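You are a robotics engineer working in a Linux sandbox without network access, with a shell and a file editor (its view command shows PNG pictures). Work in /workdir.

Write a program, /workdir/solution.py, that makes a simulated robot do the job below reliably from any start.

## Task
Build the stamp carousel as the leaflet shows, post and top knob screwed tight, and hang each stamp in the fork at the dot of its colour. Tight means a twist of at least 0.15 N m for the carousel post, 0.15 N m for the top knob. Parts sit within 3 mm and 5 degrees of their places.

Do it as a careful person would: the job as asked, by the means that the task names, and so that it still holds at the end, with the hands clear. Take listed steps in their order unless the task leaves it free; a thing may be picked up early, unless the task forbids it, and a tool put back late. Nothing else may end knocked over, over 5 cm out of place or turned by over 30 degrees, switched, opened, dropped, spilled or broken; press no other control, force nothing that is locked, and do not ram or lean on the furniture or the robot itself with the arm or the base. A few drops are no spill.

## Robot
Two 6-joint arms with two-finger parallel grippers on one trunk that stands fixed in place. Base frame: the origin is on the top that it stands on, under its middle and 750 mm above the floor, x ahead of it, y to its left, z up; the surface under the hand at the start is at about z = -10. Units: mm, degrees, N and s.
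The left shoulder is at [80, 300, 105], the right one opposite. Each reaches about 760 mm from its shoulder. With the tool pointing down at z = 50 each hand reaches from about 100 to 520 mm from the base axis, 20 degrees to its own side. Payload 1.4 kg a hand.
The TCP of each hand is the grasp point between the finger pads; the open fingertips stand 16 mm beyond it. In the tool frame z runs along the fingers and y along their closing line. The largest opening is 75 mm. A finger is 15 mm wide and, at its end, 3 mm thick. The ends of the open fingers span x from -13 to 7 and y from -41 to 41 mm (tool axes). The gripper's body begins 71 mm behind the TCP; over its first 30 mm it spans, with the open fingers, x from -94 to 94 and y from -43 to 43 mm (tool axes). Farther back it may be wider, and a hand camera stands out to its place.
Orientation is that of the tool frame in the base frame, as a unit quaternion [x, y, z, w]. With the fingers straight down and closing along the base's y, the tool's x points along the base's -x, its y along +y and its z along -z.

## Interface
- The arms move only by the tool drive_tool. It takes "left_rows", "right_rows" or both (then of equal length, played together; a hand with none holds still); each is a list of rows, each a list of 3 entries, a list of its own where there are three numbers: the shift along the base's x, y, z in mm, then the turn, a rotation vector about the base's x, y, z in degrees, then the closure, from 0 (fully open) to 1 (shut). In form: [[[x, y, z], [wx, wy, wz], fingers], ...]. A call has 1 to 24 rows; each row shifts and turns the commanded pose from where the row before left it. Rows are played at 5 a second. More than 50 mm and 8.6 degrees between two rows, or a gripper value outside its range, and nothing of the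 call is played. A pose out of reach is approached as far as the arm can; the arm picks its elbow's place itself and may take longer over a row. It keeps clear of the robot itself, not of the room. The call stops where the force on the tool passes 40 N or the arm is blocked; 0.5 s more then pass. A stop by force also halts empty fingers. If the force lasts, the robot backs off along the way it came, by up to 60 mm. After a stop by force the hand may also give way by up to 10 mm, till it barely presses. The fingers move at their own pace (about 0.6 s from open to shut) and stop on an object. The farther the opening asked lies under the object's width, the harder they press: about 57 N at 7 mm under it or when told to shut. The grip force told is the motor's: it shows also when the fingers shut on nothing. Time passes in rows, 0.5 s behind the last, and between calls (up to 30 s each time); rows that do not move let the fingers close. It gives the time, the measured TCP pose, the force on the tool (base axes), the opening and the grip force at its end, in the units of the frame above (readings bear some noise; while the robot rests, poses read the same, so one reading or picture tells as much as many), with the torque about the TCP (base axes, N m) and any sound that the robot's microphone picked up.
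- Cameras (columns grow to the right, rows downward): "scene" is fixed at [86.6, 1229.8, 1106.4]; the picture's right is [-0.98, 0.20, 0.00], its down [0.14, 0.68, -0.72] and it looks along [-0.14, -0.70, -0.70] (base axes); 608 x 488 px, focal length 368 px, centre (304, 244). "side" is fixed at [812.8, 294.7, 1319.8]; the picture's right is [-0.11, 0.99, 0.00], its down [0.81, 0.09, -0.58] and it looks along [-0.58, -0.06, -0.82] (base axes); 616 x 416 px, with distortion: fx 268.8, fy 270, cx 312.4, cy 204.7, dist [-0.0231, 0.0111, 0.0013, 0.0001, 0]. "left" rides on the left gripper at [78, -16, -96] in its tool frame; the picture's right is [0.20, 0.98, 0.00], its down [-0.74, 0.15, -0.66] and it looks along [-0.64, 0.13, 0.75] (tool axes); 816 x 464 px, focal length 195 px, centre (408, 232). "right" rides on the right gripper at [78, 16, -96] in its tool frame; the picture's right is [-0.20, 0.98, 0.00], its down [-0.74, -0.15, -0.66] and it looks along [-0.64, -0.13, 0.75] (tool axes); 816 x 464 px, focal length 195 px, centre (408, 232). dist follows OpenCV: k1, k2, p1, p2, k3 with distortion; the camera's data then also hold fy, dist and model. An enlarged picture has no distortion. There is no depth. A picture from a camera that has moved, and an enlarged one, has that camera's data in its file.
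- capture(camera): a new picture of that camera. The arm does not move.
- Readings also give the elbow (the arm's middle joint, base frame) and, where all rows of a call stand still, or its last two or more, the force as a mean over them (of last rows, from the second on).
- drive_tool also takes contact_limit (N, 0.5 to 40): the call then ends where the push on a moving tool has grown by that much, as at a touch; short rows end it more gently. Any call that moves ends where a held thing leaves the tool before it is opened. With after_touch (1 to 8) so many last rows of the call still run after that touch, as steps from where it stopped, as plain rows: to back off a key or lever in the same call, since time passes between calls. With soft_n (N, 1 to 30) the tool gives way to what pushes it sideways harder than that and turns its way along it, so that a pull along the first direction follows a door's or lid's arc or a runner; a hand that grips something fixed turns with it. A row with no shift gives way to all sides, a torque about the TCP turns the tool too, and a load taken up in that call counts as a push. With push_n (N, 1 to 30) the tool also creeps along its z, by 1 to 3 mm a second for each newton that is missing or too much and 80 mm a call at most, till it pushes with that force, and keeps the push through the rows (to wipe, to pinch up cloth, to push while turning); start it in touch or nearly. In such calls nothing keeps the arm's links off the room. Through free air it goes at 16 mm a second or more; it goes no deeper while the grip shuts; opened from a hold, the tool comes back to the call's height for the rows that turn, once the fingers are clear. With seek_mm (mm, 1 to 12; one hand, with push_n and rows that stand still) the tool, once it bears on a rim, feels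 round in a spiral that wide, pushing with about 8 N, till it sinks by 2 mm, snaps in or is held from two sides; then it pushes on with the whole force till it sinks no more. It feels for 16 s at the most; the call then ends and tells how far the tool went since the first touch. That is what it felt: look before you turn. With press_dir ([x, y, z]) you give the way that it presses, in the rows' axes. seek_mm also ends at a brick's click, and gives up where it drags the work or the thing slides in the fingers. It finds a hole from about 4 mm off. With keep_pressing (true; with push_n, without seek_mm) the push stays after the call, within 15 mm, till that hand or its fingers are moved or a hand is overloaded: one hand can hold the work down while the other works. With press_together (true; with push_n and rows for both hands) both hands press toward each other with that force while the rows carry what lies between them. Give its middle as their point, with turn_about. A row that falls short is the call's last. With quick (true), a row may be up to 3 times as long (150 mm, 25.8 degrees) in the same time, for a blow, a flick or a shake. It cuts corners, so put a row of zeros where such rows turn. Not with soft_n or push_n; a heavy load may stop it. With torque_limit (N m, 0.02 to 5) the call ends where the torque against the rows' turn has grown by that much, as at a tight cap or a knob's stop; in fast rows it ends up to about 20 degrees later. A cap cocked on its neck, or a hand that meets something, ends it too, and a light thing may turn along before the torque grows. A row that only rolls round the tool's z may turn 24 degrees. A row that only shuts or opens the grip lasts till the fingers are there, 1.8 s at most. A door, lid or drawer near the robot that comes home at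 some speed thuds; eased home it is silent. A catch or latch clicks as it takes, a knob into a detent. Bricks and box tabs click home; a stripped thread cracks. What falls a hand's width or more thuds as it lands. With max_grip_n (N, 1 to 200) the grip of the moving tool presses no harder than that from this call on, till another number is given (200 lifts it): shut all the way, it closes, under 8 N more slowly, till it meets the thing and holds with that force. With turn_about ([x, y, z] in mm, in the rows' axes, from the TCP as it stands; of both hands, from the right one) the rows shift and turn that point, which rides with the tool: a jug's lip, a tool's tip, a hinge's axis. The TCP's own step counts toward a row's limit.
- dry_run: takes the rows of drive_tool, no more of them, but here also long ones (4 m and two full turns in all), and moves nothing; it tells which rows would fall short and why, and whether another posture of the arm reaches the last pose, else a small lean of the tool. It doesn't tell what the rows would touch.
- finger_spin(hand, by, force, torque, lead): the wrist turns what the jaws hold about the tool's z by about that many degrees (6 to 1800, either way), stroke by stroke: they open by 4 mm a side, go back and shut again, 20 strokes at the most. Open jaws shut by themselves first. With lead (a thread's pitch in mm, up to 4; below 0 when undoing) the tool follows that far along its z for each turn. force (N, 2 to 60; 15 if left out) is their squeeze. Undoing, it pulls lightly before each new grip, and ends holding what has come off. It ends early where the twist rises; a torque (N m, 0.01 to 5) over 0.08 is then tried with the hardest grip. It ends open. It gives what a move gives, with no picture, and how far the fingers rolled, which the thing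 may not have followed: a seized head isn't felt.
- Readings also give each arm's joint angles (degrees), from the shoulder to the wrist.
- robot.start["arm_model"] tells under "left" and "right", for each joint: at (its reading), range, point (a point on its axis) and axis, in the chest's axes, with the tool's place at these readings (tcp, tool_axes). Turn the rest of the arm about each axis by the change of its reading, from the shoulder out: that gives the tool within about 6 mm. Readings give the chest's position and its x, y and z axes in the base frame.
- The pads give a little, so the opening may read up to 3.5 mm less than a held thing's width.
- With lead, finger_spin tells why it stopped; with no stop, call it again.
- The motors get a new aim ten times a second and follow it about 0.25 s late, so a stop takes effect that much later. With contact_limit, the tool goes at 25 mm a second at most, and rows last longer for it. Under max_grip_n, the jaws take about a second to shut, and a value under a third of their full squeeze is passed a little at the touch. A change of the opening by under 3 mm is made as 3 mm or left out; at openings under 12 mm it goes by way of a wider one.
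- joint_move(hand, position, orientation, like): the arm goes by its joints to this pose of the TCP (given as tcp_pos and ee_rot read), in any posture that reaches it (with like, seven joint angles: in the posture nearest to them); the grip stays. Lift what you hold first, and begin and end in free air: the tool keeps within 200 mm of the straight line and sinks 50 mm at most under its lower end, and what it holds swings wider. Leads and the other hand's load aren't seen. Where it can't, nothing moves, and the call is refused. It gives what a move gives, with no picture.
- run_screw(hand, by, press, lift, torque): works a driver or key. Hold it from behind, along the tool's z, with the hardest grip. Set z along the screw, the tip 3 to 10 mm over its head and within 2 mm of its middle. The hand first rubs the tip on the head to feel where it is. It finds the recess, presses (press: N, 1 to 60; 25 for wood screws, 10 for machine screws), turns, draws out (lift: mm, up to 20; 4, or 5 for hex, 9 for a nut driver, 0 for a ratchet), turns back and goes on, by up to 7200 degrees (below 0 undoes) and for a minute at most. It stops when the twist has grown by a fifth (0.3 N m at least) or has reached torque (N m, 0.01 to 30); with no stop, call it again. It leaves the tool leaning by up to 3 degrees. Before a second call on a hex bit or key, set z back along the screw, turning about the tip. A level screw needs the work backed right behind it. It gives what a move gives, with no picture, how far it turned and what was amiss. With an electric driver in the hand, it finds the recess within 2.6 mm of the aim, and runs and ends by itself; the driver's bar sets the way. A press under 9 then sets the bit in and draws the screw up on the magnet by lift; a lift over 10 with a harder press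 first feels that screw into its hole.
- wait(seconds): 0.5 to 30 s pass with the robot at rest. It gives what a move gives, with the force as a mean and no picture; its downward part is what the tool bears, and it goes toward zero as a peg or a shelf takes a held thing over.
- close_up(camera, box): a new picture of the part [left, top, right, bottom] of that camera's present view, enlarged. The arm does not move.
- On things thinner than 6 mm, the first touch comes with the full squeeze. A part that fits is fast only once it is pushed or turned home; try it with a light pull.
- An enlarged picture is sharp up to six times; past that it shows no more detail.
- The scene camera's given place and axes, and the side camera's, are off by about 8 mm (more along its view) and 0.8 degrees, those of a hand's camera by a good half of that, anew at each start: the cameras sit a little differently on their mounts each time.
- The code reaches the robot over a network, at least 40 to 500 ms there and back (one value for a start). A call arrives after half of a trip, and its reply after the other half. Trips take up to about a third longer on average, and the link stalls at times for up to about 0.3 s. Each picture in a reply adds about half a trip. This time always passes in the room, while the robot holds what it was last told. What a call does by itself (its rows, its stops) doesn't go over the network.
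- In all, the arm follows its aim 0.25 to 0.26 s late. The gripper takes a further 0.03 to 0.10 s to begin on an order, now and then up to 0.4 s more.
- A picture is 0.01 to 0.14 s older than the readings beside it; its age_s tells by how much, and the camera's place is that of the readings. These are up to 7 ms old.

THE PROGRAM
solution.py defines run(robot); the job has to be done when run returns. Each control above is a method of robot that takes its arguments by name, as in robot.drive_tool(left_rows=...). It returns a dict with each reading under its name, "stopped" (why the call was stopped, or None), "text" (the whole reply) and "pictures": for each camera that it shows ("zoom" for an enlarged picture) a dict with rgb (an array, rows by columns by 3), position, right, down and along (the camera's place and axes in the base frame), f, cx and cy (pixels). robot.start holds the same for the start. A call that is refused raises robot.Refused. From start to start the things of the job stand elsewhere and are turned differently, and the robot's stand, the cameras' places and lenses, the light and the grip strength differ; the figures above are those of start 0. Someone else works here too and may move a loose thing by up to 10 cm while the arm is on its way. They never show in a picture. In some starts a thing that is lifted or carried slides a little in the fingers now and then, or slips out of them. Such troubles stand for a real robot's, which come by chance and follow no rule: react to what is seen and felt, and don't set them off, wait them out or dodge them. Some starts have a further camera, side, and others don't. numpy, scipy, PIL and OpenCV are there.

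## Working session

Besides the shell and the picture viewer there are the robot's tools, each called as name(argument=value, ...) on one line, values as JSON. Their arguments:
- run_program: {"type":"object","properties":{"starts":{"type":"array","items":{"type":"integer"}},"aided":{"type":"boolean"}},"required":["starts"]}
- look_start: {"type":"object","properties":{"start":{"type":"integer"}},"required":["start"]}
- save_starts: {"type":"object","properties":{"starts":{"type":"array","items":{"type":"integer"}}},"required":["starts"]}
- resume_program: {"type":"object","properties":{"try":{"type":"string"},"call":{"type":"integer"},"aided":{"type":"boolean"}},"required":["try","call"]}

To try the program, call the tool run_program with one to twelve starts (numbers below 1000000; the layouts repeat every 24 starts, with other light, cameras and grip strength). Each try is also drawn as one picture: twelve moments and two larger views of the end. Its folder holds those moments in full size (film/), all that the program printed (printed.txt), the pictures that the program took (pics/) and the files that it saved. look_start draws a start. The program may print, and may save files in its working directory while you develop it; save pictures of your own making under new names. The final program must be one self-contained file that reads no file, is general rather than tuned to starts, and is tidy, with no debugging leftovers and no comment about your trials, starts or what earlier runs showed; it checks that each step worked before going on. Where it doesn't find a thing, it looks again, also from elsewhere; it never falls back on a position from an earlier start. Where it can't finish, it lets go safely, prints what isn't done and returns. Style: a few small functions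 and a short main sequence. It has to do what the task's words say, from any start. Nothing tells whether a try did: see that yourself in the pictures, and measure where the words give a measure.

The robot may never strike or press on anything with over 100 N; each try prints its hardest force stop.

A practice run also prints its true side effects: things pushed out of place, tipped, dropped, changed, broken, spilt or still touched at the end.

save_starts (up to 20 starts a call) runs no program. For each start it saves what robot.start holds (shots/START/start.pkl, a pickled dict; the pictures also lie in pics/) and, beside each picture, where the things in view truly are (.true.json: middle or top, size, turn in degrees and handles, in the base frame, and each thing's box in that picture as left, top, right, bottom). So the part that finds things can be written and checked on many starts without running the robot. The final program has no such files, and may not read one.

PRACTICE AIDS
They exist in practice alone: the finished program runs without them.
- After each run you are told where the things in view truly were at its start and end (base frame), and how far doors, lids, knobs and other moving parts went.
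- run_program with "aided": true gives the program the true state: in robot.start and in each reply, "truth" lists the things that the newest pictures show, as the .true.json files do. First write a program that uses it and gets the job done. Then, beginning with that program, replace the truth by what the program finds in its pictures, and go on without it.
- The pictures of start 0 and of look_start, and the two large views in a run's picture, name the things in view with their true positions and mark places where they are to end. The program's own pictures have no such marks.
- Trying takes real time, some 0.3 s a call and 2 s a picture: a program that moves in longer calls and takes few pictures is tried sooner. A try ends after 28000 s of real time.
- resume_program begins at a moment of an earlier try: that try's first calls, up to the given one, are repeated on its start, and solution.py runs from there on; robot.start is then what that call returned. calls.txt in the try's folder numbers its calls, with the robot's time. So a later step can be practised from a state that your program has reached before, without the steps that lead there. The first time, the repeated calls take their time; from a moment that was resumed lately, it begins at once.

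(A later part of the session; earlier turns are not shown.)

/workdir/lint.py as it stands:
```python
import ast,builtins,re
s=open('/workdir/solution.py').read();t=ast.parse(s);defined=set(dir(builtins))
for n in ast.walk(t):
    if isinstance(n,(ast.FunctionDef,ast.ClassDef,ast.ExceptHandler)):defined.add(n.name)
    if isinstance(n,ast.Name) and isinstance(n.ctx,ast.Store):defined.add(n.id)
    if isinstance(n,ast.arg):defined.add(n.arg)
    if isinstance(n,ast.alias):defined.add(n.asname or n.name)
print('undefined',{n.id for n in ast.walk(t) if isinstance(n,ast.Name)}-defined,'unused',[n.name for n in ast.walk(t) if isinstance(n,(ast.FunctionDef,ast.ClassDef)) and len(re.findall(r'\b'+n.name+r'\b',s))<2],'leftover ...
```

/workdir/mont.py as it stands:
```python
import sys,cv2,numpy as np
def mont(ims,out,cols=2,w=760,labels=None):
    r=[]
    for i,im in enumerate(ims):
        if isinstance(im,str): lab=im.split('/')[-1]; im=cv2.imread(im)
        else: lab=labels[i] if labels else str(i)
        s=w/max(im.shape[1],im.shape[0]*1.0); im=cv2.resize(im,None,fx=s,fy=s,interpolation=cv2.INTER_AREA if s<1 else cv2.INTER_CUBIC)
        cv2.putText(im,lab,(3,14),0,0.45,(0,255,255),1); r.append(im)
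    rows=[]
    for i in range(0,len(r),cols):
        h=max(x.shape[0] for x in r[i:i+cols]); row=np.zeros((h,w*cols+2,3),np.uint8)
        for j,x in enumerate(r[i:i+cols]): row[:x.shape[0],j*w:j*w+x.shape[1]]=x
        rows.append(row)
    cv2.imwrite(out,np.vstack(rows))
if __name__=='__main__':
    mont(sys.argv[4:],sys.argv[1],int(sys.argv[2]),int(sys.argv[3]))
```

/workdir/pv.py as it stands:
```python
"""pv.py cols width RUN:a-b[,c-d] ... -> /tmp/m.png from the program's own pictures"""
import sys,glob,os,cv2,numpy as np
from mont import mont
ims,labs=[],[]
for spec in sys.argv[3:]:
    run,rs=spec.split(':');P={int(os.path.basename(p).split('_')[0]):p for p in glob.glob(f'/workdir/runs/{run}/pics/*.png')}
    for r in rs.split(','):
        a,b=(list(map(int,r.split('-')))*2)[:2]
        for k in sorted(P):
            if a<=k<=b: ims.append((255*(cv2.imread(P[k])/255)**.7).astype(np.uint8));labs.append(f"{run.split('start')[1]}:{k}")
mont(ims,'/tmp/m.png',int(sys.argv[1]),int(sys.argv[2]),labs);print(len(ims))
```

View /tmp/m1.png

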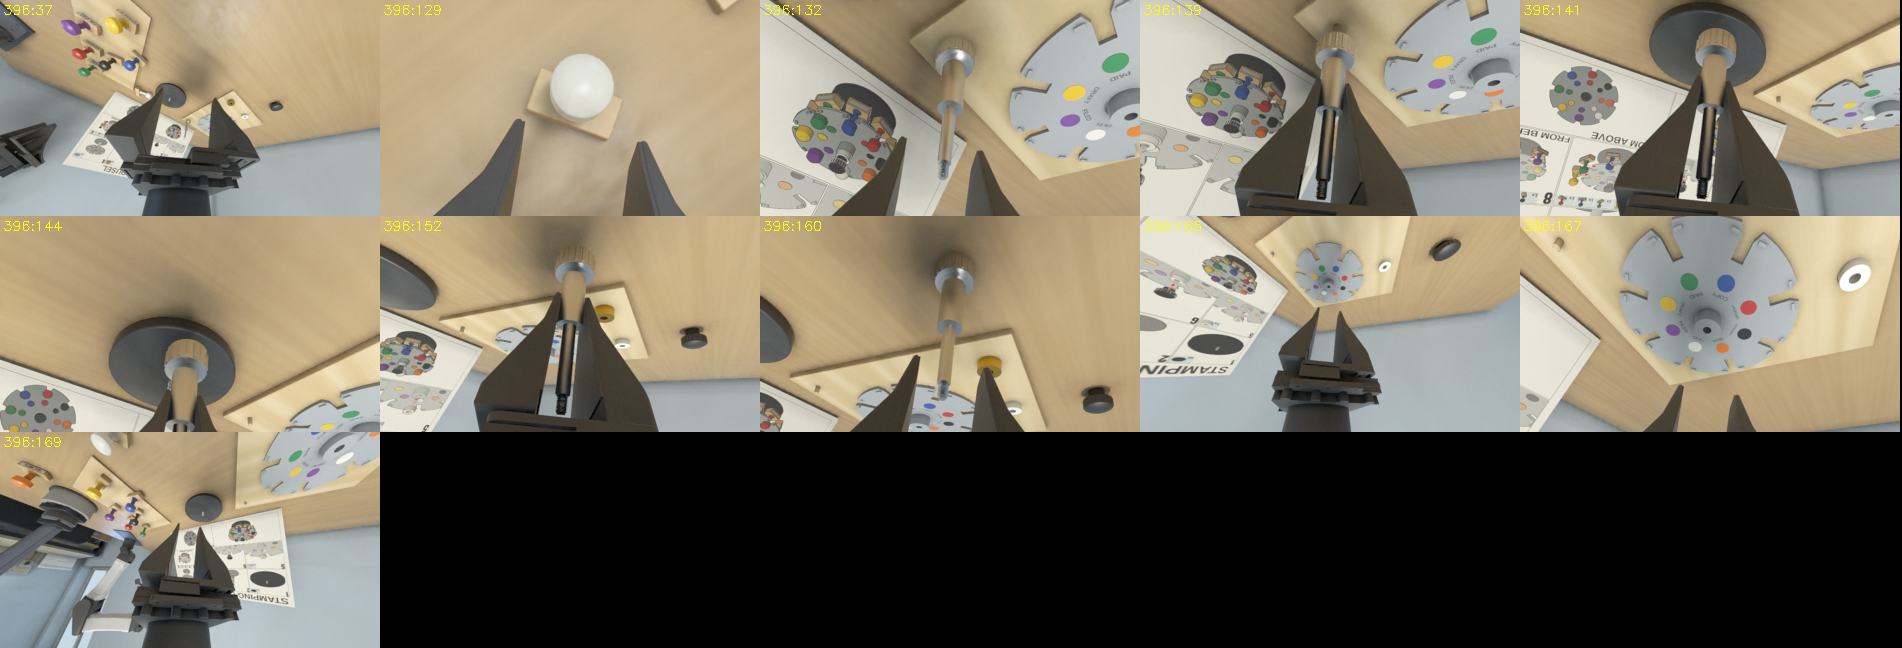

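View /tmp/m2.png

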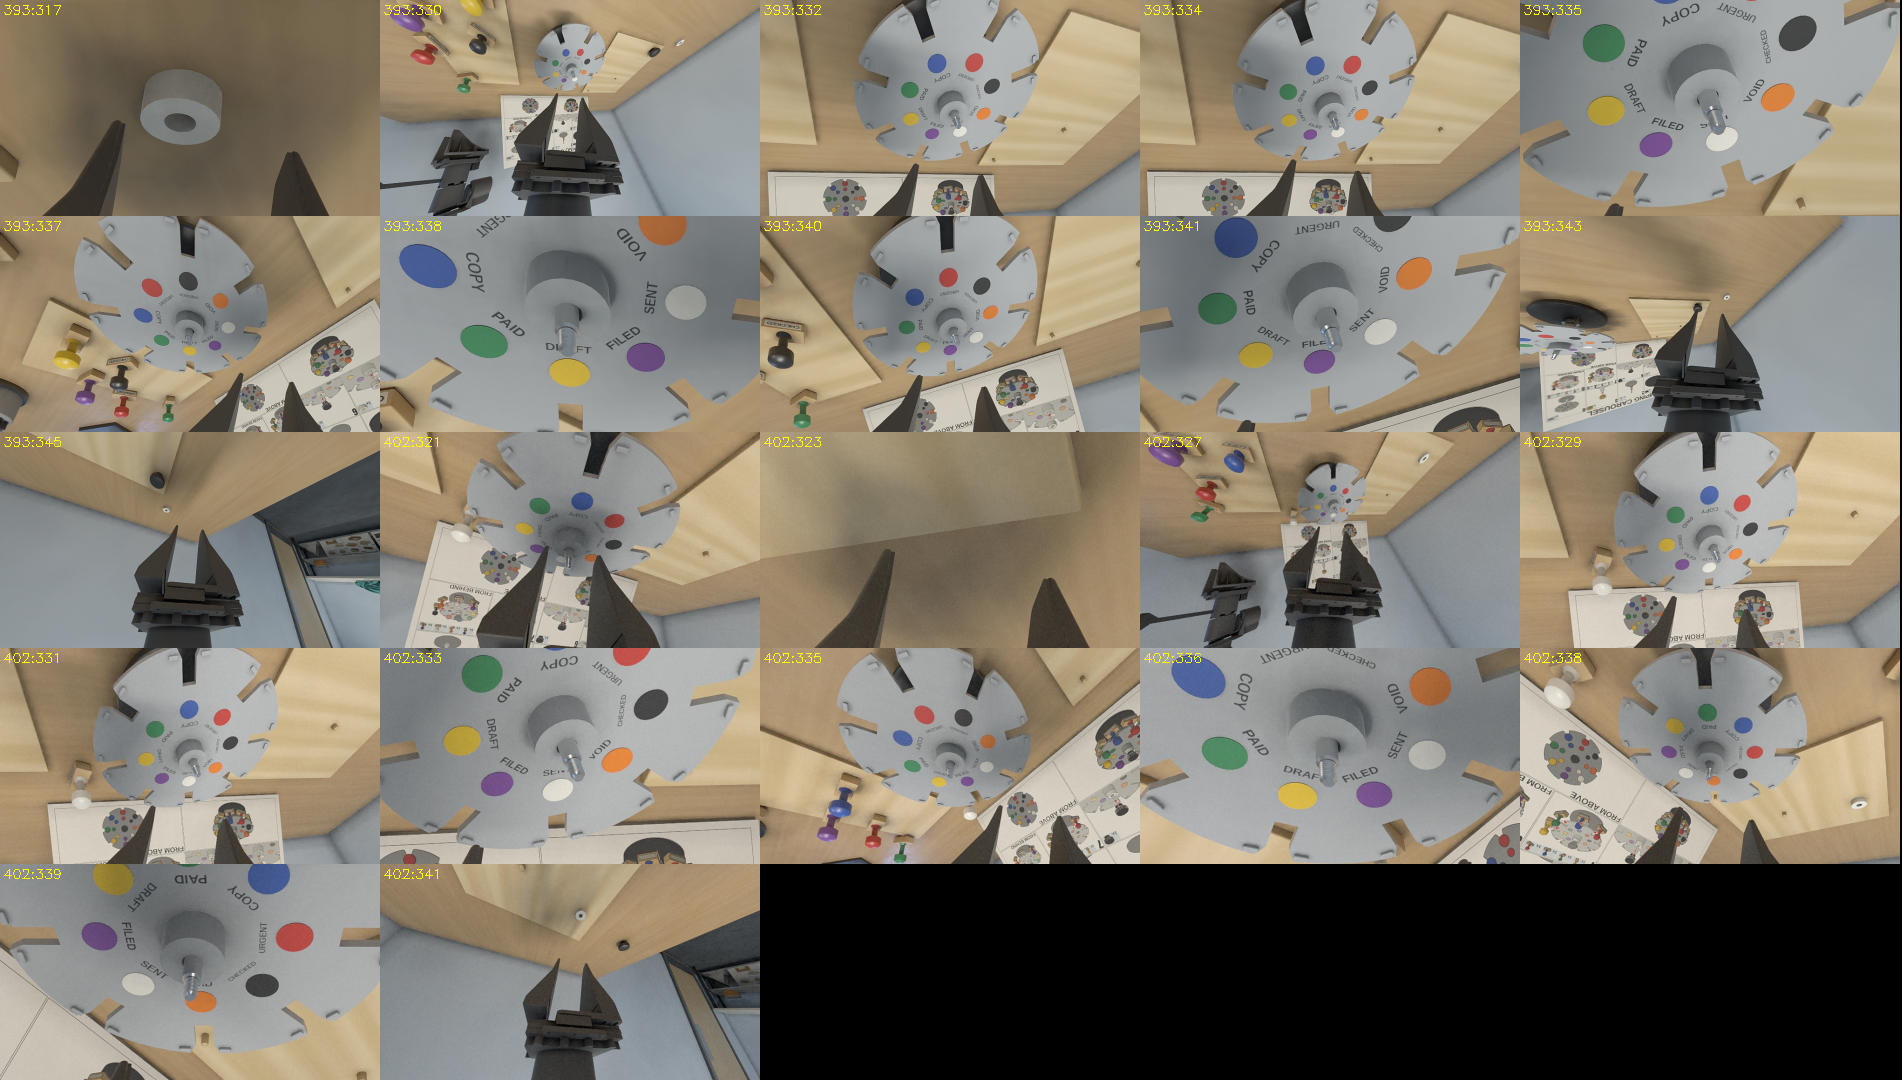

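View /tmp/m3.png

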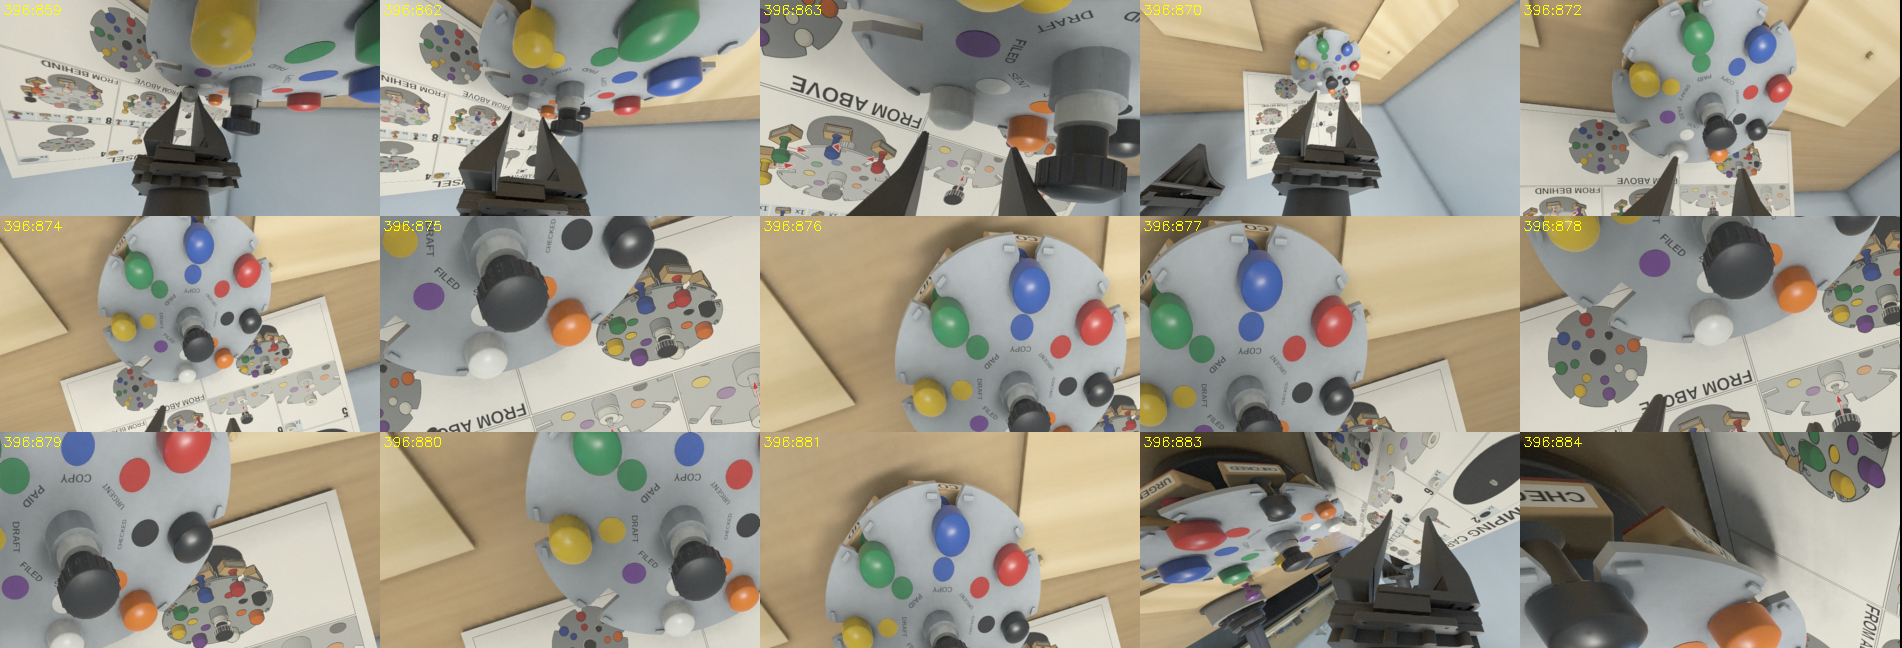

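```bash
cd /workdir; python3 pv.py 6 320 058_start396:60-129; cmp solution.py solution_058_clean.py && echo "solution.py = tested clean build"; python3 lint.py; awk 'length>120' solution.py | wc -l; grep -nE "open\(|pickle|truth|imread|imwrite|np\.load|np\.save|/workdir" solution.py; sed -n 1,25p solution.py; grep -n "#" solution.py | grep -v "# -----" | cut -c1-150
```

```text
24
solution.py = tested clean build
undefined set() unused ['run'] leftovers []
0
"""Builds the stamp carousel and hangs the stamps, guided by the hand cameras.

Poses are 4x4 matrices in a frame like the base frame, but with the desk top at z = 0.
A part's own frame has its origin in the middle of its underside and z along its axis.
Lengths are in mm and angles in degrees.
"""
import copy
from collections import Counter
from contextlib import suppress
from functools import cached_property
from itertools import chain, islice, product
from operator import itemgetter

import cv2
import numpy as np
from scipy import ndimage
from scipy.optimize import least_squares
from scipy.spatial.transform import Rotation

EX, EY, EZ = AXES = np.eye(3)


class Trouble(Exception):
    """A step did not work out."""

185:# An arm's calibration, by rows: joint offsets, sag per N m, play, mount twist, camera twist.
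202:        self.commands = commands  # the commanded poses of both arms, since a stop of either resets both
353:# The dots, anticlockwise round the wheel, as they look where its grey is 130.
568:# Cuts through a finger, in the tool's frame: z, back x, front x, thickness.
1115:# Joint angles for looking round with the left hand drawn in; the right arm mirrors them.
1208:UPTURNED = .2  # odds for an upturned knob, which looks much like an upright one
```

View /tmp/m.png

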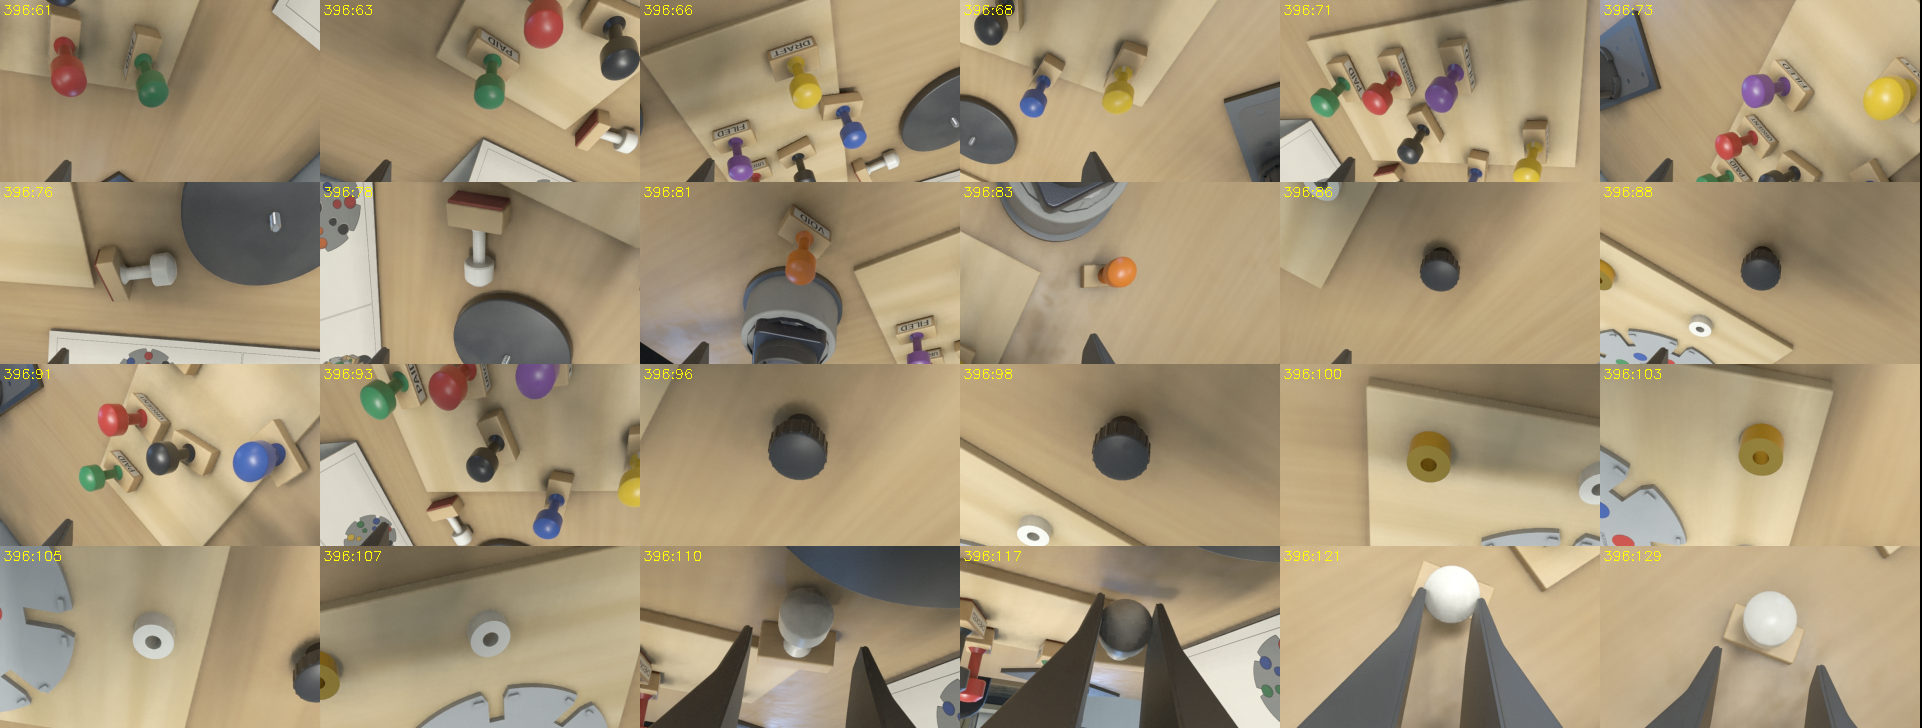

